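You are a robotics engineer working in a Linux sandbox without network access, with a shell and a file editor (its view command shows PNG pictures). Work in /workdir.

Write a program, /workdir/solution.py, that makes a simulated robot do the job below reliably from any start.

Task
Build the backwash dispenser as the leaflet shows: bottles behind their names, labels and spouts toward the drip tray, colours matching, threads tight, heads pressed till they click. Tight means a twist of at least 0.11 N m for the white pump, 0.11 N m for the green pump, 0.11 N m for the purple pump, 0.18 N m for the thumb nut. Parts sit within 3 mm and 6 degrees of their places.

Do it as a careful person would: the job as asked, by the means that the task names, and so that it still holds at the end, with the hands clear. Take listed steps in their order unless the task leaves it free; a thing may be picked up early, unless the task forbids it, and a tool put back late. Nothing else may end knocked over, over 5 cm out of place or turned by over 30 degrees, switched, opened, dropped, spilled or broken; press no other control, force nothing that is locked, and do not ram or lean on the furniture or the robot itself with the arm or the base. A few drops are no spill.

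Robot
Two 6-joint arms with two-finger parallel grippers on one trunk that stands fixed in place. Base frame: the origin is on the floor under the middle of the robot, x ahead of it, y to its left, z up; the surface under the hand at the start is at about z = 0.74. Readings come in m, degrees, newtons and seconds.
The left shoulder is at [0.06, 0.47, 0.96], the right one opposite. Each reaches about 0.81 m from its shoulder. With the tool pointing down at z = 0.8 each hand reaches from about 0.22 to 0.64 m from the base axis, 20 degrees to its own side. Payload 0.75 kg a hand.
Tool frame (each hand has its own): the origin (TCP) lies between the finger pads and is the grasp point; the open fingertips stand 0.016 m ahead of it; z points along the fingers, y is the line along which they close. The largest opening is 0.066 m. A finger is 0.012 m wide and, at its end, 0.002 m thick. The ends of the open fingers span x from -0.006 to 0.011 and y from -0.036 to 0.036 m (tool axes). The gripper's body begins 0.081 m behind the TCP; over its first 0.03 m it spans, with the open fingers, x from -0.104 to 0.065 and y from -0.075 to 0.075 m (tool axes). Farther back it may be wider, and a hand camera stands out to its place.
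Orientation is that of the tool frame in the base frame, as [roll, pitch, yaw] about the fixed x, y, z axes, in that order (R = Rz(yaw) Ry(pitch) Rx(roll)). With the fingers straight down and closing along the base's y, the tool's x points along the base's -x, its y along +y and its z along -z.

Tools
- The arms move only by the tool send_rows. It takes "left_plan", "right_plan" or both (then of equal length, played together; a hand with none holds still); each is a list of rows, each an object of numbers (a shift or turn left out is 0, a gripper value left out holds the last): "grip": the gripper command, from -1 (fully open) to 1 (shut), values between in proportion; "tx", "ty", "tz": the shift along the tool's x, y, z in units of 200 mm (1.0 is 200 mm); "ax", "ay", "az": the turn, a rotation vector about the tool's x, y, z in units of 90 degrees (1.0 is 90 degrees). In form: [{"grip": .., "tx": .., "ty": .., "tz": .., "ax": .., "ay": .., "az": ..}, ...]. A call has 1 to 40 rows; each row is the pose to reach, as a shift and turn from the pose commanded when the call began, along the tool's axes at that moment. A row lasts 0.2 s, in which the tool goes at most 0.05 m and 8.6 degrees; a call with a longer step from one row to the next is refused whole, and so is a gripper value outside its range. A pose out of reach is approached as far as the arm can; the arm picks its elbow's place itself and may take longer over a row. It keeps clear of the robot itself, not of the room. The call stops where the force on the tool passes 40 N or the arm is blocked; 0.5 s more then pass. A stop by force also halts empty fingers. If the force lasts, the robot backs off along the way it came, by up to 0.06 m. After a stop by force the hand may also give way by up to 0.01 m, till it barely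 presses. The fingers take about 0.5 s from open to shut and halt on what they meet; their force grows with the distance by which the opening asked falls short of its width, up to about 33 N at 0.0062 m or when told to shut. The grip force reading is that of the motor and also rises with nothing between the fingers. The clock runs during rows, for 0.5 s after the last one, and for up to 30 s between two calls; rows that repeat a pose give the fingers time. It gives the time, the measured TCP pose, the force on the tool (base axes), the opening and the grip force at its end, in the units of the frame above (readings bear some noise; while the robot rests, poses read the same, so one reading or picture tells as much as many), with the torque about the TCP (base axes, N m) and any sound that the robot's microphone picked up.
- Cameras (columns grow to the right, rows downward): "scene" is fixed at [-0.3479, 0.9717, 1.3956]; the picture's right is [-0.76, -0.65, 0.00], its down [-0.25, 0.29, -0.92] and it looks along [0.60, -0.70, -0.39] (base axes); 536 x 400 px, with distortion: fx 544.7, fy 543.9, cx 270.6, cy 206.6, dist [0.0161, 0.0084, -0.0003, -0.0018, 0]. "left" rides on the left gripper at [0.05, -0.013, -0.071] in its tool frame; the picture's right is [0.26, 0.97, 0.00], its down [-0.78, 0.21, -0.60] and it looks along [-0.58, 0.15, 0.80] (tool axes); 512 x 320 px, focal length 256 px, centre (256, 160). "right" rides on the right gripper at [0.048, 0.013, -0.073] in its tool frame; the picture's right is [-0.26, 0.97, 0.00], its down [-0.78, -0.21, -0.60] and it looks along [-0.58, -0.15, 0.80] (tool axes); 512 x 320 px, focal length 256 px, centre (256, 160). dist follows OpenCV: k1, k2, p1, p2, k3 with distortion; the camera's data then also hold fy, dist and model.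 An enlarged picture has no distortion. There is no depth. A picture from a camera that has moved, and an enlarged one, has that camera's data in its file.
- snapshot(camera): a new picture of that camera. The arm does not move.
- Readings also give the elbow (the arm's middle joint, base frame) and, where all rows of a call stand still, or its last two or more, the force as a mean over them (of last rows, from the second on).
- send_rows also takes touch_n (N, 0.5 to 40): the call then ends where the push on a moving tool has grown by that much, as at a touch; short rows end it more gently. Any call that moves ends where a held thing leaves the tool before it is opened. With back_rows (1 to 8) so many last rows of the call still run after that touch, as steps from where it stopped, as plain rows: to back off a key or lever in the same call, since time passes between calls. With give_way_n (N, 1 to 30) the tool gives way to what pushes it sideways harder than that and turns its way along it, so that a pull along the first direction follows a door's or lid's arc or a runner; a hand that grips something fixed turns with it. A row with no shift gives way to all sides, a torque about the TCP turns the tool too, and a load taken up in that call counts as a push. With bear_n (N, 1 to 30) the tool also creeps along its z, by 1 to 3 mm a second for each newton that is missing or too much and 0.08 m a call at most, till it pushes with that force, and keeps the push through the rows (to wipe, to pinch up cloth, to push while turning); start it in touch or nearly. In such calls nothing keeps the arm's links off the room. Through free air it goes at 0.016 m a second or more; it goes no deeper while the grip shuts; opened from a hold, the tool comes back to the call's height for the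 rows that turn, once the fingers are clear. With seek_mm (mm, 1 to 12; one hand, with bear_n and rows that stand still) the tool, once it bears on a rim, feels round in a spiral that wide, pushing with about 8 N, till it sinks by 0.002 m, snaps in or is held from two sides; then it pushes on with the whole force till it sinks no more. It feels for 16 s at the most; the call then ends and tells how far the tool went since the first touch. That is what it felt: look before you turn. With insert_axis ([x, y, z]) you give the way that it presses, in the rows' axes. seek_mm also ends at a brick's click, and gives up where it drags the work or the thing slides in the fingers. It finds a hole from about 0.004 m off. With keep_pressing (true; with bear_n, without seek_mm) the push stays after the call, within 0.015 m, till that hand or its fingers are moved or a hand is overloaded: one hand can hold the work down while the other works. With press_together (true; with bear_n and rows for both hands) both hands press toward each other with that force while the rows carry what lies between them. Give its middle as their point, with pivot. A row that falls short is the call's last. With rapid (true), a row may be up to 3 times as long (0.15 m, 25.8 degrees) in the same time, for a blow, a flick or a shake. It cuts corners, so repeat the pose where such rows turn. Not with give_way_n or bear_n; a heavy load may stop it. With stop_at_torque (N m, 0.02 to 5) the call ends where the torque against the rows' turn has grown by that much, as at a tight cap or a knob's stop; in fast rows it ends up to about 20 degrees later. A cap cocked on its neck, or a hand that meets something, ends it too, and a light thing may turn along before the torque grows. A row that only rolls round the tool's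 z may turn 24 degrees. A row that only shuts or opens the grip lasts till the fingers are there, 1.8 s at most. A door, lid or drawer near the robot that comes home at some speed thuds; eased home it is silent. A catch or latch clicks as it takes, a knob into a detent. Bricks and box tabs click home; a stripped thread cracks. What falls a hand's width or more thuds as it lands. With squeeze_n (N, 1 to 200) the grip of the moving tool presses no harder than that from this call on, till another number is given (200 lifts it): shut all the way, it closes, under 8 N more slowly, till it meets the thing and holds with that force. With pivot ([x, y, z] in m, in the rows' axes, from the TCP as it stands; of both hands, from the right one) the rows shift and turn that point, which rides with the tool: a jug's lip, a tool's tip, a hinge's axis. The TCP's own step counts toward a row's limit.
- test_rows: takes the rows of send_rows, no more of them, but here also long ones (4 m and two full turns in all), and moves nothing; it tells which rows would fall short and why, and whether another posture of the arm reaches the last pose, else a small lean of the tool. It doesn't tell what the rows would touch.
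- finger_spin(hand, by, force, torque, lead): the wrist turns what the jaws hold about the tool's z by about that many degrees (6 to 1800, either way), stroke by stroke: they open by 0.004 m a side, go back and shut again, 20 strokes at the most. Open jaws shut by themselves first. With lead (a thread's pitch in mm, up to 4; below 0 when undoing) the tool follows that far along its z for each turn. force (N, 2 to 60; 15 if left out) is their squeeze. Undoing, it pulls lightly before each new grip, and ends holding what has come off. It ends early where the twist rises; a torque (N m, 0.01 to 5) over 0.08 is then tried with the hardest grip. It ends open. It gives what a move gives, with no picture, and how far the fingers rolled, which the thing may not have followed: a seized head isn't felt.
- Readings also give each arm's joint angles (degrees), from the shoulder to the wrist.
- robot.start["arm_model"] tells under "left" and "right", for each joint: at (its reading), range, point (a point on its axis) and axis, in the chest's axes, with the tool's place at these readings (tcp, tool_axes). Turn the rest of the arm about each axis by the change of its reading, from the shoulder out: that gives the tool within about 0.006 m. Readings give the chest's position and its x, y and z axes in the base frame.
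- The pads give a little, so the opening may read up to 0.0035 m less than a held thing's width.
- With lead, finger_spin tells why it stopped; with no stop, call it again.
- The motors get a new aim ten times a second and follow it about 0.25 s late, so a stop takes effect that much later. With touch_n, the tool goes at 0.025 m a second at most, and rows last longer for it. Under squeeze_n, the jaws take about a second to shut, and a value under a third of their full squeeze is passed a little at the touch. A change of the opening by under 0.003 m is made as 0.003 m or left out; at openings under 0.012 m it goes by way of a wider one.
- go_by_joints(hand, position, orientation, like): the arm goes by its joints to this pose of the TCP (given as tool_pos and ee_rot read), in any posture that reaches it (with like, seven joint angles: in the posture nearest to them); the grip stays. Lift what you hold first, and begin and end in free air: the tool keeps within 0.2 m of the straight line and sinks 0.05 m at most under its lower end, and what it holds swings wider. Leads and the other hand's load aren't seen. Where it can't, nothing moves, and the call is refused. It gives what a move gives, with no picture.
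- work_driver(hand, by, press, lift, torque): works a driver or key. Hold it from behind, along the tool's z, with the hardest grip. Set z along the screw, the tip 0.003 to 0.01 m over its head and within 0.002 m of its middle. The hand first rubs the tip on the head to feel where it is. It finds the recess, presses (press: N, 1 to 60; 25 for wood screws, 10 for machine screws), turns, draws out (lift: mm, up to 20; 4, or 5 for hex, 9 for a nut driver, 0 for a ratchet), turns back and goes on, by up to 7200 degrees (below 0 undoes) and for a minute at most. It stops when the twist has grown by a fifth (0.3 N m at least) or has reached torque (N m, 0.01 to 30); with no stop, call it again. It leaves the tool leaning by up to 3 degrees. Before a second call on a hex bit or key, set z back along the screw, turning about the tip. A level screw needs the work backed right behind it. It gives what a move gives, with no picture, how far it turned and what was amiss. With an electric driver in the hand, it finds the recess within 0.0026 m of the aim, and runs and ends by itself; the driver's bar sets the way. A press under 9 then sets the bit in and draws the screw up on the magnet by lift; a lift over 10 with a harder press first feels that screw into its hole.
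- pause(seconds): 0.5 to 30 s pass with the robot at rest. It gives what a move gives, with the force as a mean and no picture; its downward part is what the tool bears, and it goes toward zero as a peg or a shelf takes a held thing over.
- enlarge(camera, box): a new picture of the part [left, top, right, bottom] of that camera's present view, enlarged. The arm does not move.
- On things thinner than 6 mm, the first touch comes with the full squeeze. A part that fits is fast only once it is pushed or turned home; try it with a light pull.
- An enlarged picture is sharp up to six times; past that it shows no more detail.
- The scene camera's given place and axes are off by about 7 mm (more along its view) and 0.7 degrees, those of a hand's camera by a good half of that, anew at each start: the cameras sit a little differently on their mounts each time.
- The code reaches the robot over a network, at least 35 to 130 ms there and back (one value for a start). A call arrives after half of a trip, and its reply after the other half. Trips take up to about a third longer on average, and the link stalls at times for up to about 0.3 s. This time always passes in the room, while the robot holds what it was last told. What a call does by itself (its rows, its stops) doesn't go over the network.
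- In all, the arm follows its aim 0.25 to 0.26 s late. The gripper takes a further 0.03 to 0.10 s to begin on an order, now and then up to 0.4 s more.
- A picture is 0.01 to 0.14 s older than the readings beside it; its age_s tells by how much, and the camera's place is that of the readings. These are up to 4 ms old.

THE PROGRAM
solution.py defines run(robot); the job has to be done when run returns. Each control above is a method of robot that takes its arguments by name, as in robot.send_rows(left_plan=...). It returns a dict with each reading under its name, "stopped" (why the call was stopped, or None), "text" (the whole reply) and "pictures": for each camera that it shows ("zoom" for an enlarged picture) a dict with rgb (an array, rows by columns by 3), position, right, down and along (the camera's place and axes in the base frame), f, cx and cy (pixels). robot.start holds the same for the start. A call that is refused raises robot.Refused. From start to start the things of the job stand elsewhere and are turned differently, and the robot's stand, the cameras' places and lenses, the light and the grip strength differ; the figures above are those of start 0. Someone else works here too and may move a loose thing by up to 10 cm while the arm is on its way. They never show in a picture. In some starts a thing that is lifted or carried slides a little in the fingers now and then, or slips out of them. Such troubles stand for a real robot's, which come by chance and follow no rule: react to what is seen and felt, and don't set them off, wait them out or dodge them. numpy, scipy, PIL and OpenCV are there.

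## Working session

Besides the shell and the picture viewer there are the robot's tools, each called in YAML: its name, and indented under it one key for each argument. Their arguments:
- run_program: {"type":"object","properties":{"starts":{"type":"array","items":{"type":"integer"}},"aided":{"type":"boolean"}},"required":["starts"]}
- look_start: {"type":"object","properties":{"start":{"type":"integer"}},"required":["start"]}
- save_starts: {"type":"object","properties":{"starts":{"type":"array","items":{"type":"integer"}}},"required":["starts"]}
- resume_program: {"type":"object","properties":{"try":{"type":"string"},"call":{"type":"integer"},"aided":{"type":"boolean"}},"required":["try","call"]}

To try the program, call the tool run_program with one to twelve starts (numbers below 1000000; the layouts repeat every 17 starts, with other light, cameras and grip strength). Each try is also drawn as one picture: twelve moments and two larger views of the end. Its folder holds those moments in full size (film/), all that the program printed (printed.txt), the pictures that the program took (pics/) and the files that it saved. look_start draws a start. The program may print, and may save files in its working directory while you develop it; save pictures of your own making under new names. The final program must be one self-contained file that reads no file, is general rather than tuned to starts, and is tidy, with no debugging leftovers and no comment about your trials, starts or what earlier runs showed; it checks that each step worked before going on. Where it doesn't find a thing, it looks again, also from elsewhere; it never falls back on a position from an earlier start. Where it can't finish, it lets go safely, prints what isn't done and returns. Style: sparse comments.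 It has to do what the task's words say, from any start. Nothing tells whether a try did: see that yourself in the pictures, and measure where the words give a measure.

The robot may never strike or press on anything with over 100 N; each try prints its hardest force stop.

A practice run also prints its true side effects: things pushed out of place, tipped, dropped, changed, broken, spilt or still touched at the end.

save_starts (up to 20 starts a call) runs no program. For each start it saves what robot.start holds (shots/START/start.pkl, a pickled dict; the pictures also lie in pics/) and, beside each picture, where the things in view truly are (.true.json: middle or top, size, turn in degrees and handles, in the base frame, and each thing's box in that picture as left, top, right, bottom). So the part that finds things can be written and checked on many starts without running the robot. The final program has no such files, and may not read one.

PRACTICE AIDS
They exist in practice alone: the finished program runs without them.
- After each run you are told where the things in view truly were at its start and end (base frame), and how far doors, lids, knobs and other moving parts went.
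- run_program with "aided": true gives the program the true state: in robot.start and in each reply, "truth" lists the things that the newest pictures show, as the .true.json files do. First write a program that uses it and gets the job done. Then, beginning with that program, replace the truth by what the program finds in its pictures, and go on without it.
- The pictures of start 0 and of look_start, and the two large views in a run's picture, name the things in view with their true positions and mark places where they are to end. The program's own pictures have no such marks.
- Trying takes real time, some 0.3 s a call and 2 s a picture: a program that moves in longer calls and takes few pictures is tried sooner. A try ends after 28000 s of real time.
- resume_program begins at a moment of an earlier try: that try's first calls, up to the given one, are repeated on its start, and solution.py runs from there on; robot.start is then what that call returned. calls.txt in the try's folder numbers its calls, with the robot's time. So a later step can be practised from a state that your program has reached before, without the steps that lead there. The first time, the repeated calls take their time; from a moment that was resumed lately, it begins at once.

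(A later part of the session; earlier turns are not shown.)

```bash
cd /workdir && cat src/i_hands.py
```

```text
# ---------------------------------------------------------------- picking up and putting down

IN_GRIP = spread((2.5, 0.7, 2.5), (2, 5, 2))


def lattice(*reaches):
    """Shifts of up to some mm along each axis."""
    return np.array(list(itertools.product(*[np.arange(-(r // 1.5), r // 1.5 + 1) for r in reaches]))) * 1.5 * MM


def merit(score, fit, part, start):
    """Ranks fits by the edges that they explain, less a little for moving the part."""
    moved = norm(apply(part.T, part.shape.corners) - apply(start, part.shape.corners)).max()
    return (score - 0.5 - 0.3 * np.sqrt(moved)) * np.sqrt(fit.seen.get(part, 0))


class Handling(World):
    def track(self, arm, part, reach):
        """Measures a part that lies close before the hand."""
        wide, others, home, hand, found = arm.picture(), self.bodies(part), part.T, arm.hand.rel, []
        level = [T for _, T in search(wide, part, [home], reach, others, 1.2, 2)]
        for T in [home] + level + sweep([wide], part, [home], lattice(reach, reach, 6), others, 3):
            sag = shift(z=(home - T)[2, 3])
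            part.T, arm.hand.rel = sag @ T, sag @ hand
            for span in (4, 2):
                fit = Fit([wide], [part], {part: looseness(part), arm.hand: spread((1, 1, 2.5), 0.25)}, others, span,
                          {arm.hand: hand})
            X = apply(part.T, part.shape.spots)
            score = fit.score(part) - np.mean((wide.at(wide.tints, X) == BARE) & wide.shows(X, others))
            found.append((merit(score, fit, part, home), score, part.T, arm.hand.rel))
            arm.hand.rel = hand
        _, score, *best = max(found, key=lambda f: f[0])
        self.note = score, fit.seen.get(part, 0), twist(inv(home) @ best[0]), twist(inv(hand) @ best[1])
        part.T, arm.hand.rel = best if score > 0.55 else (home, hand)
        arm.trust_sight()
        return score > 0.55

    def way_out(self, arm, part, T, gap):
        end = self.space(part).way_out(arm, T, gap)[1]
        return 0.05 * unit(EZ - T[:3, 2]) if end is None else end[:3, 3] - T[:3, 3]

    def take(self, part, move):
        """Closes the hand on the part; tells whether the part was there."""
        arm = move.arm
        back = self.way_out(arm, part, part.T @ move.grasp, move.gap)
        self.go(arm, arm.joints(shift(*back) @ part.T @ move.grasp))
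        if not self.track(arm, part, 12):
            return False
        arm.slide(shift(*0.45 * back) @ part.T @ move.grasp, gap=move.gap, rest=1)
        if self.track(arm, part, 4):
            arm.slide(part.T @ move.grasp, 0.15)
            arm.settle(part.T @ move.grasp, margins(1.5, 2), tries=3)
            arm.grip(0)
            if abs(arm.gap + 1 - move.width) < 3.5:
                self.hold(arm, part)
                return True
            arm.grip(move.gap)
        arm.slide(shift(*back) @ part.T @ move.grasp)
        arm.grip(WIDEST)
        return False

    def hold(self, arm, part):
        arm.pinch.rel = shift(PAD * MM, 0, 8 * MM)
        part.attach(arm.pinch)
        arm.held, arm.origin, arm.width = part, None if part.fallen else part.T, arm.gap

    def lift(self, arm, height):
        """Raises the part; a bottle that lay on its side swings down in the fingers meanwhile."""
        for step in 5 * [0.026] if arm.held.kind == 'bottle' and tilt_of(arm.held.T) > 45 else [height]:
            arm.slide(shift(z=step) @ arm.hand.T, 0.2)
            self.measure(arm)

    def best_fit(self, pics, part, node, cov, poses):
        """Fits the part, by moving the node, from where it is and from other poses; keeps the best and gives its score."""
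        home, start, others, found = node.rel, part.T, self.bodies(part), []
        carrier = inv(start) @ node.T
        for T in [start] + poses:
            node.T = T @ carrier
            fit = Fit(pics, [part], {node: cov}, others, 3)
            found.append((merit(fit.score(part), fit, part, start), fit.score(part), node.rel))
        _, score, best = max(found, key=lambda f: f[0])
        self.note = fit.seen.get(part, 0), twist(inv(home) @ best), np.sqrt(np.diag(fit.cov(node)))
        node.rel = best if score > 0.55 else home
        return score

    def measure(self, arm, pics=None):
        """Finds how the part sits in the fingers, in which it may slide and pivot."""
        pics, part, P = pics or [arm.picture()], arm.held, arm.pinch.T
        poses = [P @ turn(EY, a) @ part.rel for a in 6 * np.sinh(np.arange(-13, 14) / 5)]
        shifts = apply(frame(P), lattice(12, 0, 12))
        return self.best_fit(pics, part, arm.pinch, IN_GRIP, sweep(pics, part, poses, shifts, self.bodies(part)))

    def carrying(self, arm, T):
        """The hand's pose that has its part at T."""
        return T @ inv(arm.held.T) @ arm.hand.T

    def release(self, arm, onto=None):
        part, arm.held = arm.held, None
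        part.attach(onto)
        arm.grip(arm.width + 1 + LET_GO, rows=2)
        return part

    def withdraw(self, arm, part):
        arm.slide(shift(*self.way_out(arm, part, arm.hand.T, int(arm.gap))) @ arm.hand.T, 0.3)
        arm.grip(WIDEST)

    def put_down(self, arm, goal):
        self.go(arm, arm.joints(self.carrying(arm, shift(z=0.045) @ goal)), 0.7)
        self.measure(arm)
        H = self.carrying(arm, goal)
        H[2, 3] += max(TABLE - apply(H, arm.fingers.shape.corners)[:, 2].min(), 0)
        arm.slide(shift(z=8 * MM) @ H)
        arm.slide(shift(z=-4 * MM) @ H, 0.08, free=False)
        part = self.release(arm)
        part.T, part.fallen = shift(z=goal[2, 3] - part.p[2]) @ part.T, part.kind != 'pump' and tilt_of(goal) > 45
        if tilt_of(goal) < 45:
            part.T = flat(*part.p, yaw_of(part.T))
        self.withdraw(arm, part)

    def haul(self, arm, target, via=()):
        """Slides what the hand grips along the table, leading the arm by as much as it lags."""
        lead = np.zeros(2)
        for _ in range(5):
            stopped, via = arm.slide(shift(*lead) @ target, 0.12, via, free=False), ()
            short = (target[:3, 3] - arm.hand.p)[:2]
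            if stopped or norm(short) < 4 * MM:
                break
            lead = np.clip(lead + 0.9 * short, -0.04, 0.04)
        arm.relax()

    def assembly(self):
        return [b for b in self.things if self.stand in b.chain()]

    def find_hand(self, arm, loose=(), reach=5):
        """Fits the hand, and the loose nodes, to what its own camera shows of the dispenser."""
        wide, free = arm.picture(), {arm.hand: spread(3, 0.3), **dict(loose)}
        priors = {node: node.rel for node in free}
        for span in (reach, 2.5):
            fit = Fit([wide], self.assembly(), free, self.bodies(), span, priors)
        self.note = twist(inv(priors[arm.hand]) @ arm.hand.rel)
        arm.trust_sight()
        return fit

    def reach_for(self, arm, part, H, gap):
        """Brings the empty hand to a part of the dispenser."""
        back = self.way_out(arm, part, H, gap)
        self.go(arm, arm.joints(shift(*back) @ H))
        self.find_hand(arm, reach=9)
        arm.slide(shift(*0.45 * back) @ H, gap=gap, rest=1)
        self.find_hand(arm)
        arm.slide(H, 0.15)

    def find_stand(self, arm):
        """Fits the hand to the dispenser from afar; where the joints disagree by much, the stand has moved."""
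        wide, hand, best = arm.picture(), arm.hand.rel, (0, arm.hand.rel)
        for reach, turns in ((5, 0), (12, 1), (30, 4), (110, 12)):
            poses = [self.stand.T @ turn(EZ, 2 * k) for k in range(-turns, turns + 1)]
            for _, T in search(wide, self.stand, poses, reach, self.bodies(self.stand), 2 + reach / 40, 1 + (reach > 5)):
                arm.hand.rel = self.stand.T @ inv(T) @ hand
                for span in (6, 3):
                    fit = Fit([wide], self.assembly(), {arm.hand: spread(4, 0.6)}, self.bodies(), span)
                best = max(best, (fit.score(self.stand), arm.hand.rel), key=lambda b: b[0])
                arm.hand.rel = hand
            if best[0] > 0.75:
                break
        moved = hand @ inv(best[1]) @ self.stand.T
        self.note = best[0], twist(inv(self.stand.T) @ moved)
        if best[0] < 0.6:
            return False
        arm.hand.rel = best[1]
        ends = np.array([(0, y * MM, 0) for y in pm(POST)])
        if norm((apply(moved, ends) - apply(self.stand.T, ends))[:, :2]).max() > 6 * MM:
            self.stand.T = flat(*moved[:2, 3], TABLE, yaw_of(moved))
            arm.hand.rel = self.stand.T @ inv(moved) @ hand
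        arm.trust_sight()
        return True

    def watch(self, arm, X):
        """Brings the other arm's camera to where it shows the points X and the stand."""
        other, middle, been = self.other(arm), X.mean(0), [self.other(arm).camera.p]
        S = apply(self.stand.T @ shift(z=2 * MM), self.stand.shape.edges[::40, :3])
        weights = np.r_[np.full(len(X), 1 / len(X)), np.full(len(S), 0.7 / len(S))]

        def aside(Q, C):
            d = C[:, :3, 3] - middle
            new = np.all([norm(C[:, :3, 3] - p) > 0.08 for p in been], axis=0)
            return new * (d[:, 1] * other.side > 0.1) * np.clip(1.6 - unit(d)[:, 2], 0, 1)
        self.parked = []
        for _ in range(3):
            self.travel(other, self.vantage(other, np.r_[X, S], weights, [middle, (middle + self.stand.p) / 2],
                                            (0.3, 0.36, 0.45), self.things + [arm.fingers, arm.body], 0.33, aside)[1])
            if self.find_stand(other):
                return
            been.append(other.camera.p)
        raise Trouble('the stand is not where it was')

    def sight(self, arm, part, seat):
        """Fits both hands, a part and what it is to sit on to both cameras' pictures."""
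        other, fixed = self.other(arm), [b for b in self.assembly() if b is not part]
        X = np.r_[apply(part.T, part.shape.corners), apply(seat.T, part.shape.corners * (1.3, 1.1, 0.1))]
        wide = other.picture()
        pics = [arm.picture(), wide] + other.enlarge(wide, X, 5)
        free = {arm.hand: spread(2, 0.3), other.hand: spread(1.5, 0.3)}
        if seat.parent is not self.stand:
            free[seat.parent] = spread((0.5, 0.5, 0.05), 0.02)
        priors = {node: node.rel for node in free}
        Fit(pics, fixed, free, self.bodies(), 6)
        if arm.held:
            free[arm.pinch] = IN_GRIP
            self.measure(arm, pics)
        else:
            free[part] = spread(2, (2, 2, 0.01 if part.kind in ROUND else 2))
            turned = [seat.T @ turn(EZ, a) for a in (range(-30, 31, 3) if part.kind == 'head' else [0])]
            poses = sweep(pics, part, [part.T] + turned, lattice(6, 9, 6), self.bodies(part))
            self.best_fit(pics, part, part, free[part], [seat.T] + poses)
        fit = Fit(pics, fixed + [part], free, self.bodies(), 2, priors)
        for each in self.arms:
            each.trust_sight()
        return fit.score(part)
```

```bash
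cd /workdir && cat src/j_clear.py
```

```text
# ---------------------------------------------------------------- fetching parts

SLOT = dict(white=PITCH, green=0, purple=-PITCH)
RISE = dict(tray=0.035, grid=0.04, bottle=0.06, bar=0.045, nut=0.04, pump=0.125, head=0.035)
COLLAR_Z, HEAD_Z = 122.2, 29.0


def swerve(start, goals):
    """A cost for turning a part more than it has to be."""
    turns = np.array([norm(rvec(inv(start) @ T)) for T in goals])
    return (turns - turns.min()) / 2.5


def footprint(body, T):
    """The room that a body takes up as it is lifted."""
    return [Node(shift(z=z * MM) @ T, None, body.shape) for z in range(6, 45, 6)]


def rides(part, holder):
    """Whether the part's bulk rests on the holder's foot."""
    x, y, z = apply(inv(holder.T) @ part.T, 10 * MM * EZ) / MM
    return part.kind in SMALL and abs(x) < 39 and abs(y) < 99 and z > (21 if part.kind == 'pump' else 16)


class Fetching(Handling):
    def __init__(self, robot):
        super().__init__(robot)
        self.holder_trail = []

    def place(self, part):
        """Where the part belongs."""
        y = SLOT.get(part.colour, 0)
        if part.kind == 'nut':
            y = POST if part is self.all('nut')[0] else -POST
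        x, z = dict(tray=(TRAY_X, PLATE), grid=(TRAY_X, PLATE + 4), bottle=(ROW, PLATE), bar=(ROW, BAR_Z),
                    nut=(ROW, BAR_Z + 8), pump=(ROW, COLLAR_Z), head=(ROW, COLLAR_Z + HEAD_Z))[part.kind]
        return self.stand.T @ shift(x * MM, y * MM, z * MM)

    def goals(self, part):
        step = dict(bottle=360, head=360, nut=10, pump=10).get(part.kind, 180)
        return [self.place(part) @ turn(EZ, yaw) for yaw in range(0, 360, step)]

    def loose(self):
        return [part for part in self.parts if part in self.things and not part.parent]

    def stops(self, part, avoid, sideways=False):
        """Free places on the table for the part, and what speaks against each."""
        space, lyings = Space([b for b in self.things if b is not part] + list(avoid), self.bounds), [np.eye(4)]
        if sideways or part.kind == 'pump':
            axis, tilt = part.T[:3, 2], dict(pump=86, bottle=90).get(part.kind, 102)
            lyings = [align(axis, apply(turn(EZ, way) @ turn(EY, tilt), EZ)) @ frame(part.T) @ shift(z=-10 * MM)
                      for way in ([heading(axis)] if abs(axis[2]) < 0.7 else range(0, 360, 45))]
        poses, costs = [], []
        for x, y in itertools.product(np.arange(-0.22, 0, 0.035), np.sinh(np.arange(-7, 8) * 0.25) * 0.16):
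            for yaw in range(0, 360, 30):
                T = self.bench @ flat(x, y, 0, yaw) @ grounded(part.shape, lyings[self.chance.integers(len(lyings))])
                C = apply(T, part.shape.corners)
                base = C[part.shape.corners[:, 2] >= 0]
                if self.inland(base).min() > 0.015 and C[:, 0].min() > 0.21:
                    room = space.room(part.shape, T, 0.05)[0]
                    if room > 12:
                        poses.append(T)
                        costs.append(((50 - room) / 30) ** 2 + max(0.09 - self.inland(base).min(), 0) / 0.04)
        if not poses:
            raise Trouble(f'there is no room to put the {part} down')
        return poses, np.array(costs)

    def plan(self, part, avoid=None):
        """The next move for a part; with bodies to avoid, it is one to a place on the table."""
        planner, goals, rise = Planner(self.arms, part, self.space(part)), self.goals(part), RISE[part.kind]
        toppled = part.kind != 'pump' and tilt_of(part.T) > 25
        move = planner.direct(part.T, goals, rise, extra=swerve(part.T, goals)) if avoid is None and not toppled else None
        if not move or move.cost > 5:
            stops, costs = self.stops(part, avoid or ())
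            limit = move.cost - 2.5 if move else np.inf
            move = planner.relay(part.T, stops, costs + swerve(part.T, stops), goals, rise, limit) or move
            if toppled and not move and part.kind in ('bottle', *SMALL):
                move = planner.relay(part.T, *self.stops(part, avoid or (), True), stops[::5], 0.04)
        return move

    def access(self, part, without=(), extra=()):
        bodies = [b for b in self.things if b is not part and b not in without] + list(extra)
        return Planner(self.arms, part, Space(bodies, self.bounds)).easiest([part.T])

    def in_the_way(self, part, spare):
        """The loose things that keep the hand from the part, and the room that it needs."""
        near = [b for b in self.loose() if b not in (part, spare) and norm(b.middle - part.middle) < 0.28]
        above = [b for b in near if b.kind == 'pump' and part.kind != 'holder'
                 and max(overlap(b, f) for f in footprint(part, part.T)) > 0]
        least, hand = self.access(part, near)
        if not hand:
            raise Trouble(f'the {part} is out of reach')
        if self.access(part, above)[0] < least + 4:
            near = above
        for b in sorted(near, key=lambda b: -b.shape.radius):
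            bearable = max(least + 2, 7) if b.kind == 'holder' else least + 4
            if b not in above and self.access(part, [c for c in near if c is not b])[0] < bearable:
                near = [c for c in near if c is not b]
        hand = self.access(part, near)[1]
        return near, [Node(shift(z=-z) @ hand.T, None, hand.shape) for z in (0, 0.02)]

    def uncover(self, part, avoid=(), depth=0, spare=None):
        blockers, room = self.in_the_way(part, spare) if depth < 3 else ([], [])
        for b in sorted(blockers, key=lambda b: b.kind == 'holder'):
            if b.kind == 'holder':
                self.shift_holder(b, part, [*avoid, *room], depth)
            else:
                self.set_aside(b, [*avoid, *room], depth + 1)

    def holder_moves(self, holder, part):
        """What the holder can sweep, sliding along its length or swinging by one end, and the things in the way."""
        slides = [[about(r * EX, turn(EZ, side * d / r / DEG)) for d in np.arange(0.02, 0.3, 0.02)]
                  for side in pm(1) for r in np.sign(-holder.T[0, 0]) * np.array([100, 0.6, 0.3])]
        swings = [[about(y * EY, turn(EZ, side * a)) for a in range(10, 91, 10)] for side in pm(1) for y in pm(0.04)]
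        others = [b for b in self.things if b not in (holder, part) and not rides(b, holder)]
        for way, pushes in zip(slides + swings, [False] * 6 + [not rides(part, holder)] * 4):
            swept = []
            for T in way:
                swept = swept + [Node(holder.T @ T, None, holder.shape)]
                hit = [b for b in others if max(overlap(b, s) for s in swept) > -8]
                if (any(b.kind not in SMALL or b.parent for b in hit) or self.inland(swept[-1].p) < 0.065
                        or pushes and overlap(part, swept[-1]) > max(overlap(part, holder), -3) + 1):
                    break
                yield swept, hit

    def shift_holder(self, holder, part, avoid, depth):
        """Moves the holder till the part can be reached."""
        planner, best, home = Planner(self.arms, holder, self.space(*self.loose())), (np.inf,), part.T
        riders = [b for b in self.loose() if rides(b, holder)]
        for swept, hit in list(self.holder_moves(holder, part)):
            motion = swept[-1].T @ inv(holder.T)
            part.T = motion @ home if part in riders else home
            cost = self.access(part, self.loose(), swept[-2:])[0] + 1.5 * len(hit) + 0.1 * len(swept)
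            part.T = home
            if cost < best[0]:
                move = planner.along([holder.T] + [s.T for s in swept])
                cost += 0.3 * (move.cost if move else 12 + planner.easiest([swept[-1].T], 0)[0])
            best = min(best, (cost, swept, hit, motion), key=lambda b: b[0])
        if best[0] == np.inf:
            raise Trouble(f'the holder cannot be got away from the {part}')
        _, swept, hit, motion = best
        for b in hit:
            if self.access(b, [c for c in self.loose() if c is not holder])[0] < 20:
                self.set_aside(b, [*avoid, *swept], depth + 1)
        self.uncover(holder, [*avoid, *swept], depth + 1, part)
        touched = [b for b in self.loose() if b is not holder and max(overlap(b, s) for s in swept) > -10]
        self.holder_trail.append(holder.T)
        self.rough.update(touched)
        self.drag(holder, swept[-1].T)
        for b in riders:
            b.T = motion @ b.T
        for b in touched:
            self.inspect(b)

    def drag(self, holder, goal):
        for _ in range(6):
            goal = min((goal, goal @ turn(EZ, 180)), key=lambda T: abs(yaw_of(inv(T) @ holder.T)))
            if norm(holder.p - goal[:3, 3]) < 0.018 and abs(yaw_of(inv(goal) @ holder.T)) < 8:
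                return
            planner = Planner(self.arms, holder, self.space(holder))
            moves = [(planner.along([glide(holder.T, goal, share * k / 6) for k in range(7)]), share)
                     for share in (1, 0.75, 0.5, 0.3)]
            move = min(moves, key=lambda m: m[0].cost - 25 * m[1] if m[0] else np.inf)[0]
            if not move:
                break
            if self.take(holder, move):
                *via, target = [self.carrying(move.arm, glide(holder.T, move.goal, k / 6)) for k in range(1, 7)]
                self.haul(move.arm, target, via)
                self.withdraw(move.arm, self.release(move.arm))
                holder.T = flat(*holder.p[:2], TABLE, yaw_of(holder.T))
            self.inspect(holder)
        raise Trouble('the holder does not go where it should')

    def fetch(self, part, avoid=None, depth=0):
        """Lifts the part for its next move, which it returns."""
        for _ in range(5):
            self.regain()
            if part in self.rough or part.fallen:
                self.inspect(part)
            if part.kind == 'bottle' and tilt_of(part.T) < 25 and not self.seek_label(part):
                part.T, part.faces, avoid = part.T @ turn(EZ, 90 * min(part.faces)), {0, 1, 2, 3}, avoid or ()
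            self.uncover(part, avoid or (), depth)
            move = self.plan(part, avoid)
            if move and self.take(part, move):
                self.lift(move.arm, max(self.depth_in_seat(part), 0.05))
                return move
            self.rough.add(part)
        raise Trouble(f'the {part} cannot be picked up')

    def depth_in_seat(self, part):
        """How far the part has to rise to be clear of its seat."""
        d = part.p - self.place(part)[:3, 3]
        return max(RISE[part.kind] - d[2], 0) if norm(d[:2]) < 0.03 else 0

    def lay_down(self, arm, goal, avoid=()):
        """Puts the held part down at the goal, or elsewhere if the way it is held does not suit that."""
        planner = Planner(self.arms, arm.held, self.space(arm.held))
        if goal is None or planner.easiest([goal])[0] > 25:
            stops, costs = self.stops(arm.held, avoid)
            hand = planner.easiest(stops, extra=costs)[1]
            goal = hand.T @ arm.load if hand else goal
        if goal is None:
            raise Trouble(f'the {arm.held} cannot be put down')
        self.put_down(arm, goal)

    def set_aside(self, part, avoid, depth=0):
        move = self.fetch(part, avoid, depth)
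        self.lay_down(move.arm, move.goal, avoid)

    def bring(self, part):
        """Gets the part into the hand that is to fit it."""
        for _ in range(6):
            move = self.fetch(part)
            if not move.then:
                return move
            self.lay_down(move.arm, move.goal)
        raise Trouble(f'no grasp takes the {part} to its place')
```

```bash
cd /workdir && cat src/k_fit.py src/l_job.py
```

```text
# ---------------------------------------------------------------- fitting parts

# How far over its seat a part meets the rim and is past it (mm), and how nearly square it has to be (degrees).
ENTRY = dict(tray=(6.3, 4.6, (0.6, 1.2, 0.4)), grid=(14, 8, (0.7, 1.5, 0.3)), bottle=(9.5, 4.5, (1, 1, 1)),
             bar=(28, 8, (0.5, 1.2, 0.2)), nut=(12, 10, (1, 1, 5)), pump=(14, 10.5, (1, 1, 5)), head=(11, 9, (1, 1, 1)))
BENEATH = dict(grid='tray', pump='bottle', head='pump')
# For threaded parts: height, width and depth of the grasp (mm), the squeeze to tighten with and the twist asked for.
THREADED = dict(nut=(12, 27, 9, 200, 0.18), pump=(12, 33.4, 8, 25, 0.11))
DRAG = 0.09     # N m that the joints' friction adds to a twist


class Fitting(Fetching):
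    def off(self, part, goal=None):
        """How far the part is from a pose, else from its place, in that pose's axes, in mm and degrees."""
        offsets = [twist(inv(T) @ part.T) / margins(1, 1) for T in (self.goals(part) if goal is None else [goal])]
        return min(offsets, key=lambda d: abs(d[5]))

    def seated(self, part, height=2.0, turned=5.1):
        return (np.abs(self.off(part)) < (2.9, 2.9, height, 4, 4, turned)).all()

    def seat(self, part, goal):
        """The part's goal as a node that rides on what the part is to sit on."""
        base = self.all(BENEATH[part.kind], part.colour)[0] if part.kind in BENEATH else self.stand
        play = (0, 0) if base is self.stand else (base.p - self.place(base)[:3, 3])[:2]
        return Node(inv(base.T) @ shift(*play) @ goal, base)

    def over(self, arm, seat, height):
        return self.carrying(arm, shift(z=height * MM) @ seat.T)

    def oversee(self, arm, part, seat):
        """Measures a part at its seat with the other camera in a new place; tells whether it showed."""
        for _ in range(2):
            self.watch(arm, np.vstack([apply(T, part.shape.corners * (1.2, 1.1, 1)) for T in (part.T, shift(z=0.02) @ seat.T)]))
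            if self.sight(arm, part, seat) > 0.6:
                return True
        return False

    def dip(self, arm, pump, seat):
        """Lowers a pump's tube through the bottle's neck."""
        tip = -0.1 * EZ
        for _ in range(5):
            for _ in range(3):
                arm.settle(self.over(arm, seat, 122), margins((1.5, 1.5, 4), 2), apply(arm.load, tip), 2)
                self.sight(arm, pump, seat)
                if norm(apply(inv(seat.T) @ pump.T, tip)[:2]) < 3 * MM:
                    break
            arm.slide(self.over(arm, seat, 96), 0.1, free=False)
            self.sight(arm, pump, seat)
            if self.off(pump, seat.T)[2] < 106 and norm(apply(inv(seat.T) @ pump.T, tip)[:2]) < 9 * MM:
                arm.slide(self.over(arm, seat, 55), 0.15)
                return self.sight(arm, pump, seat)
            arm.slide(shift(z=0.025) @ arm.hand.T, 0.15)
        raise Trouble(f'the tube of the {pump} does not go in')

    def enter(self, arm, part, seat):
        """Lowers the held part past the rim of its seat."""
        entry, inside, degrees = ENTRY[part.kind]
        scale, ends = margins((0.7, 0.7, 2), degrees), np.outer(pm(part.shape.hi[1]), EY)
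        for attempt in range(6):
            arm.slide(self.over(arm, seat, entry + 9), 0.12)
            self.sight(arm, part, seat)
            H, point = self.over(arm, seat, 0), arm.load[:3, 3]
            for radius in (1.6, 2.2 + 0.3 * attempt):
                if not arm.sink(H, scale, point) and self.off(part, seat.T)[2] > (inside if part.kind in SMALL else 2):
                    arm.wiggle(H, point, 3, radius, 0.4)
            shown = self.sight(arm, part, seat) > 0.55
            heights = apply(inv(seat.T) @ part.T, ends * (part.kind not in SMALL))[:, 2] / MM
            if shown and heights.max() < inside:
                return
            if part.kind in ('tray', 'grid') and np.ptp(heights) > 3:
                seat.rel = seat.rel @ shift(*1.2 * MM * unit(ends[heights.argmin()]))
            arm.slide(self.over(arm, seat, entry + 16), 0.12)
            if attempt % 2:
                self.oversee(arm, part, seat)
        raise Trouble(f'the {part} does not go in')

    def lodged(self, part):
        return self.seated(part, ENTRY[part.kind][1], 45) if part.kind in SMALL else self.seated(part)

    def examine(self, part):
        """Looks afresh whether a part that is near its seat lies in it."""
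        part.attach(None)
        arm, _ = self.view(part)
        goal = min(self.goals(part), key=lambda T: abs(self.off(part, T)[5]))
        part.fallen = not (self.find_stand(arm) and self.oversee(arm, part, self.seat(part, goal)) and self.lodged(part))
        part.attach(None if part.fallen else self.stand)
        return not part.fallen

    def install(self, part):
        if part.fallen and self.depth_in_seat(part) and part in self.things and self.examine(part):
            return
        move = self.bring(part)
        arm, seat = move.arm, self.seat(part, move.goal)
        self.go(arm, arm.joints(self.over(arm, seat, RISE[part.kind] / MM)), 0.7)
        self.measure(arm)
        if not self.oversee(arm, part, seat):
            raise Trouble(f'the {part} does not show in the fingers')
        if part.kind == 'pump':
            self.dip(arm, part, seat)
        self.link.heard = ''
        self.enter(arm, part, seat)
        if part.kind in THREADED:
            H = arm.hand.T
            self.swing(arm, shift(z=-2 * MM) @ H, part.p, 0, self.arc(arm, H, part, self.space(part, arm=arm), 4)[0], free=False)
        if part.kind == 'head':
            self.press(arm, self.carrying(arm, seat.T), arm.load[:3, 3], (16, 24))
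        arm.relax()
        self.withdraw(arm, self.release(arm, self.stand))
        part.fallen = False
        if not (self.sight(arm, part, seat) > 0.6 and self.lodged(part)) and not self.examine(part):
            raise Trouble(f'the {part} does not sit right')

    def clicked(self):
        return 'snap' in self.link.heard or 'click' in self.link.heard

    def press(self, arm, H, point, forces):
        for force in forces:
            if not self.clicked():
                arm.wiggle(H, point, force, rows=5)

    def push_home(self, head):
        """Presses a head that has not clicked yet with the shut fingers."""
        if not self.clicked():
            arm, G, arc = self.wrench(self.all('pump', head.colour)[0])
            H = shift(*head.p) @ pinch((0, 0, 23), turn(EZ, -arc / 2) @ frame(G), 16)
            self.reach_for(arm, head, H, 0)
            arm.settle(H, margins(1.5, 3), tries=2)
            self.press(arm, H, (PAD * MM, 0, 16 * MM), (22, 30, 38))
            arm.slide(shift(z=0.03) @ H)
            arm.grip(WIDEST)
            self.find_hand(arm, {head: spread((0.5, 0.5, 5), 1)}, 9)
        if not self.clicked():
            raise Trouble(f'the {head} does not click')

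    def aim(self, head):
        """Turns a head that is home till its spout points to the tray."""
        for _ in range(3):
            if abs(self.off(head)[5]) < 2.5:
                return
            move = Planner(self.arms, head, self.space(head)).direct(head.T, self.goals(head), 0)
            if not move:
                break
            arm, seat = move.arm, self.seat(head, move.goal)
            self.reach_for(arm, head, head.T @ move.grasp, move.gap)
            arm.settle(head.T @ move.grasp, margins(1.2, 1.5), tries=4)
            arm.grip(0, 15)
            self.oversee(arm, head, seat)
            for _ in range(3):
                if abs(self.off(head)[5]) > 1:
                    self.swing(arm, arm.hand.T, head.p, 0, -self.off(head)[5], 0.25, free=False)
                    self.sight(arm, head, seat)
            arm.grip(move.gap, rows=2)
            self.withdraw(arm, head)
            self.sight(arm, head, seat)
        if abs(self.off(head)[5]) > 5:
            raise Trouble(f'the spout of the {head} points aside')

    def arc(self, arm, H, part, space, limit):
        """How far the hand can go round the part from H, clockwise and the other way."""
        turns = np.arange(-75, 76, 5)
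        poses = [about(part.p, turn(EZ, a)) @ H for a in turns]
        Q = arm.joints(poses)
        ends = []
        for step in (-1, 1):
            k = len(turns) // 2
            while (0 <= k + step < len(turns) and strain(Q[k + step]) < limit and np.abs(Q[k + step] - Q[k]).max() < 15
                   and space.hand_room(arm, poses[k + step], int(THREADED[part.kind][1] + LET_GO)) > 2.5):
                k += step
            ends.append(turns[k])
        return ends

    def swing(self, arm, H, axis, start, end, speed=1.0, **options):
        turns = np.linspace(start, end, int(abs(end - start) / 4) + 2)[1:]
        return arm.follow(arm.joints([about(axis, turn(EZ, a)) @ H for a in turns]), speed, **options)

    def wrench(self, part):
        """The arm, the grasp and the length of the best stroke for turning the part."""
        z, _, depth = THREADED[part.kind][:3]
        space, best = self.space(part, *self.all('head', part.colour)), (0, None, None, 0)
        for arm, lean, aside in itertools.product(self.arms, range(0, 76, 5), (-30, 0, 30)):
            G = pinch((0, 0, z), pointing(heading(part.p - arm.shoulder) + aside, lean), depth)
            H = shift(*self.place(part)[:3, 3]) @ G
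            for limit in (1.5, 3, 5) if strain(arm.joints(H)) < 4 else ():
                lo, hi = self.arc(arm, H, part, space, limit)
                merit = (hi - lo) ** 0.5 / (1 + (lean / 80) ** 2 + limit / 12)
                best = max(best, (merit, arm, turn(EZ, hi) @ G, hi - lo), key=lambda b: b[0])
        if best[3] < 15:
            raise Trouble(f'there is no room to turn the {part}')
        return best[1:]

    def screw(self, part):
        """Runs the part down its thread with a light grip, then tightens it with a firm one."""
        arm, G, arc = self.wrench(part)
        _, width, _, squeeze, torque = THREADED[part.kind]
        gap, turned, twists = int(width + LET_GO), 0, [0, 0]

        def stroke(squeeze, length, speed, **options):
            self.find_hand(arm, {part: spread((0.2, 0.2, 1), 0.01)})
            H = shift(*part.p) @ G
            if not arm.settle(H, margins(1.5, 2), tries=2):
                arm.sink(H, margins(1.5, 2), (0, 0, 0), patience=2)
            arm.grip(0, squeeze)
            if abs(arm.gap - width) > 4:
                raise Trouble(f'the fingers miss the {part}')
            stopped = self.swing(arm, shift(z=-MM) @ H, part.p, 0, -min(length, arc), speed, free=False, **options)
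            went, felt = yaw_of(arm.hand.T @ inv(H)), arm.torque[2] - DRAG
            arm.grip(gap)
            self.swing(arm, H, part.p, went, 0)
            return 'torque' in (stopped or ''), felt
        self.reach_for(arm, part, shift(*part.p) @ G, gap)
        while sorted(twists)[-2] < torque and len(twists) < 14 and turned < 4000:
            turned += arc
            if stroke(10, arc, 1, stop_at_torque=0.08)[0]:
                # A stop would jolt the part backward, so firm strokes run on till the fingers slide.
                for _ in range(4):
                    if sorted(twists)[-2] < torque:
                        twists.append(stroke(squeeze, 25, 0.25)[1])
        self.withdraw(arm, part)
        if max(twists) < torque / 2:
            raise Trouble(f'the {part} does not get tight')
        if max(twists) < torque:
            print(f'Not done: the fingers slide on the {part} at {max(twists):.2f} N m.')
        if not self.seated(part, 1.5):
            self.oversee(arm, part, self.seat(part, self.place(part)))
        if not self.seated(part):
            raise Trouble(f'the {part} is tight but not down')


# ---------------------------------------------------------------- the job

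MOST_TOW = 0.04, 12       # how far the stand may be drawn and turned


def dispenser_shape(s):
    s.box(pm(26, ROW), pm(144), (0, 170))


class Job(Fitting):
    def post_grasp(self, arm, step):
        post = apply(self.stand.T, (ROW * MM, arm.side * POST * MM, 0.05))
        here, there, best = self.space(), self.space(*self.assembly()), (np.inf, None)
        for aside, lean in itertools.product(range(-40, 41, 10), range(45, 81, 5)):
            H = shift(*post) @ pinch((0, 0, 0), pointing(heading(post - arm.shoulder) + aside, lean), 6)
            cost = here.way_out(arm, H, 28)[0] + there.way_out(arm, shift(*step) @ H, 28)[0] + abs(aside) / 100
            best = min(best, (cost, H), key=lambda b: b[0])
        return best[1]

    def best_stand(self, effort):
        """The pose near its first one in which the stand makes for the least effort."""
        home, best = self.stand.T, (effort(), None)
        for share, turned in itertools.product((0.5, 1), (0, -0.5, 0.5, -1, 1)):
            self.stand.T = shift(-share * MOST_TOW[0]) @ self.bench @ turn(EZ, share * turned * MOST_TOW[1])
            hit = [b for b in self.things if b not in self.assembly() and overlap(b, self.stand) > -6]
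            cost = 2 + share + abs(turned) + len(hit)
            if cost < best[0] and self.stand.p[0] < home[0, 3] and all(b.kind in SMALL for b in hit):
                best = min(best, (cost + effort(), self.stand.T), key=lambda b: b[0])
        self.stand.T = home
        return best[1]

    def tow(self, effort):
        """Draws the stand a few centimetres nearer, post by post, if that spares much effort."""
        goal = Node(self.best_stand(effort), None, self.stand.shape)
        if goal.rel is None:
            return
        for part in self.loose():
            if overlap(part, goal) > -6:
                self.set_aside(part, [goal])
        self.draw_stand(goal)

    def draw_stand(self, goal):
        for arm in self.arms * 2:
            post, pivot = [np.array([ROW, side * POST, 0]) * MM for side in (arm.side, -arm.side)]
            step = apply(goal.T, post) - apply(self.stand.T, post)
            H = self.post_grasp(arm, step) if step[0] < -0.012 else None
            if H is not None:
                self.reach_for(arm, None, H, 28)
                arm.settle(H, margins(1.5, 2), tries=3)
                arm.grip(0)
                if arm.gap > 8:
                    start, post, pivot = arm.hand.p, *apply(self.stand.T, [post, pivot])
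                    self.haul(arm, shift(*step[:2]) @ arm.hand.T)
                    went = (arm.hand.p - start) * (1, 1, 0)
                    self.stand.T = shift(*went) @ about(post, align(post - pivot, post + went - pivot)) @ self.stand.T
                arm.grip(28, rows=2)
                self.withdraw(arm, None)
                self.watch(arm, apply(self.stand.T, self.stand.shape.corners))

    def clear_stand(self):
        """Moves what lies on the stand or would be shut in behind the dispenser."""
        dispenser = Node(np.eye(4), self.stand, built(dispenser_shape))
        self.regain()
        for part in self.loose():
            def effort(*extra):
                return self.access(part, self.loose(), extra)[0]
            if part.kind in SMALL and effort() > 12:
                self.tow(effort)
            if part.kind in SMALL and (overlap(part, self.stand) > -3 or effort(dispenser) > effort() + 2):
                self.set_aside(part, [dispenser])

    def stretch(self):
        """How awkward the bar and the pumps will be to fit."""
        move = self.plan(*self.all('bar'))
        far = [min(norm((self.place(pump)[:3, 3] - arm.shoulder)[:2]) for arm in self.arms) for pump in self.all('pump')]
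        return (move.cost if move else 50) + max(max(far) - 0.69, 0) / 0.007

    def return_holder(self):
        while self.holder_trail:
            holder, = self.all('holder')
            self.inspect(holder)
            self.drag(holder, self.holder_trail[-1])
            self.holder_trail.pop()

    def free_hand(self, arm):
        """After a trouble: puts back what the hand still holds, and backs off."""
        part = arm.held
        if part and part.kind != 'holder' and arm.empty:
            self.release(arm).fallen = True
            if self.depth_in_seat(part):
                part.T = shift(z=(self.place(part) - part.T)[2, 3] + 6 * MM * (part.kind in SMALL)) @ part.T
            else:
                self.lose(part)
        elif part and part.kind != 'holder':
            self.lift(arm, self.depth_in_seat(part) + 0.005)
            return self.lay_down(arm, arm.origin)
        elif part:
            self.rough.add(self.release(arm))
        elif arm.gap < WIDEST - 3:
            arm.grip(arm.gap + LET_GO, rows=2)
        if arm.gap < WIDEST - 3 or self.space().hand_room(arm, arm.hand.T, WIDEST) < 10:
            self.withdraw(arm, part)

    def persist(self, step, *arguments):
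        """Does a step, and does it again after a trouble; tells whether it got done."""
        for _ in range(4):
            try:
                step(*arguments)
                return True
            except Trouble as trouble:
                print(f'Trouble: {trouble}.')
            for arm in self.arms:
                try:
                    self.free_hand(arm)
                except Trouble as trouble:
                    print(f'Trouble: {trouble}.')
        return False

    def agenda(self):
        """The steps in the leaflet's order."""
        yield 'finding the parts', self.explore
        yield 'clearing the stand', self.clear_stand
        for kind in RISE:
            parts = sorted(self.all(kind), key=lambda part: part.colour != 'green' if kind in SMALL else SLOT.get(part.colour, 0))
            for part in parts:
                yield f'fitting the {part}', self.install, part
                if kind == 'pump':
                    yield f'tightening the {part}', self.screw, part
                if kind == 'head':
                    yield f'pressing the {part} home', self.push_home, part
                    yield f'aiming the {part}', self.aim, part
            if kind == 'bottle':
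                yield 'drawing the stand within reach', self.tow, self.stretch
            for part in parts if kind == 'nut' else ():
                yield 'tightening a nut', self.screw, part

    def review(self):
        """Looks the finished dispenser over."""
        arm, doubtful = self.arms[0], []
        self.go(arm, self.parking(arm))
        self.watch(arm, np.vstack([apply(b.T, b.shape.corners) for b in self.assembly() if b.kind in SMALL]))
        for part in self.assembly()[1:]:
            fitted = part.rel
            if part.kind in SMALL:
                self.sight(arm, part, self.seat(part, self.place(part)))
            if not self.seated(part):
                part.rel, doubtful = fitted, doubtful + [part]
        for part in doubtful:
            if not (self.examine(part) and self.seated(part)):
                print(f'Not done: the {part} is off its place.')

    def rest(self):
        for arm in self.arms:
            self.go(arm, self.parking(arm))

    def build(self):
        for name, *step in self.agenda():
            if not self.persist(*step):
                print(f'Not done: {name}, and the steps after it.')
                break
        else:
            self.persist(self.review)
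        if not self.persist(self.return_holder):
            print('Not done: putting the holder back.')
        self.persist(self.rest)


def run(robot):
    cv2.setNumThreads(1)
    Job(robot).build()
```

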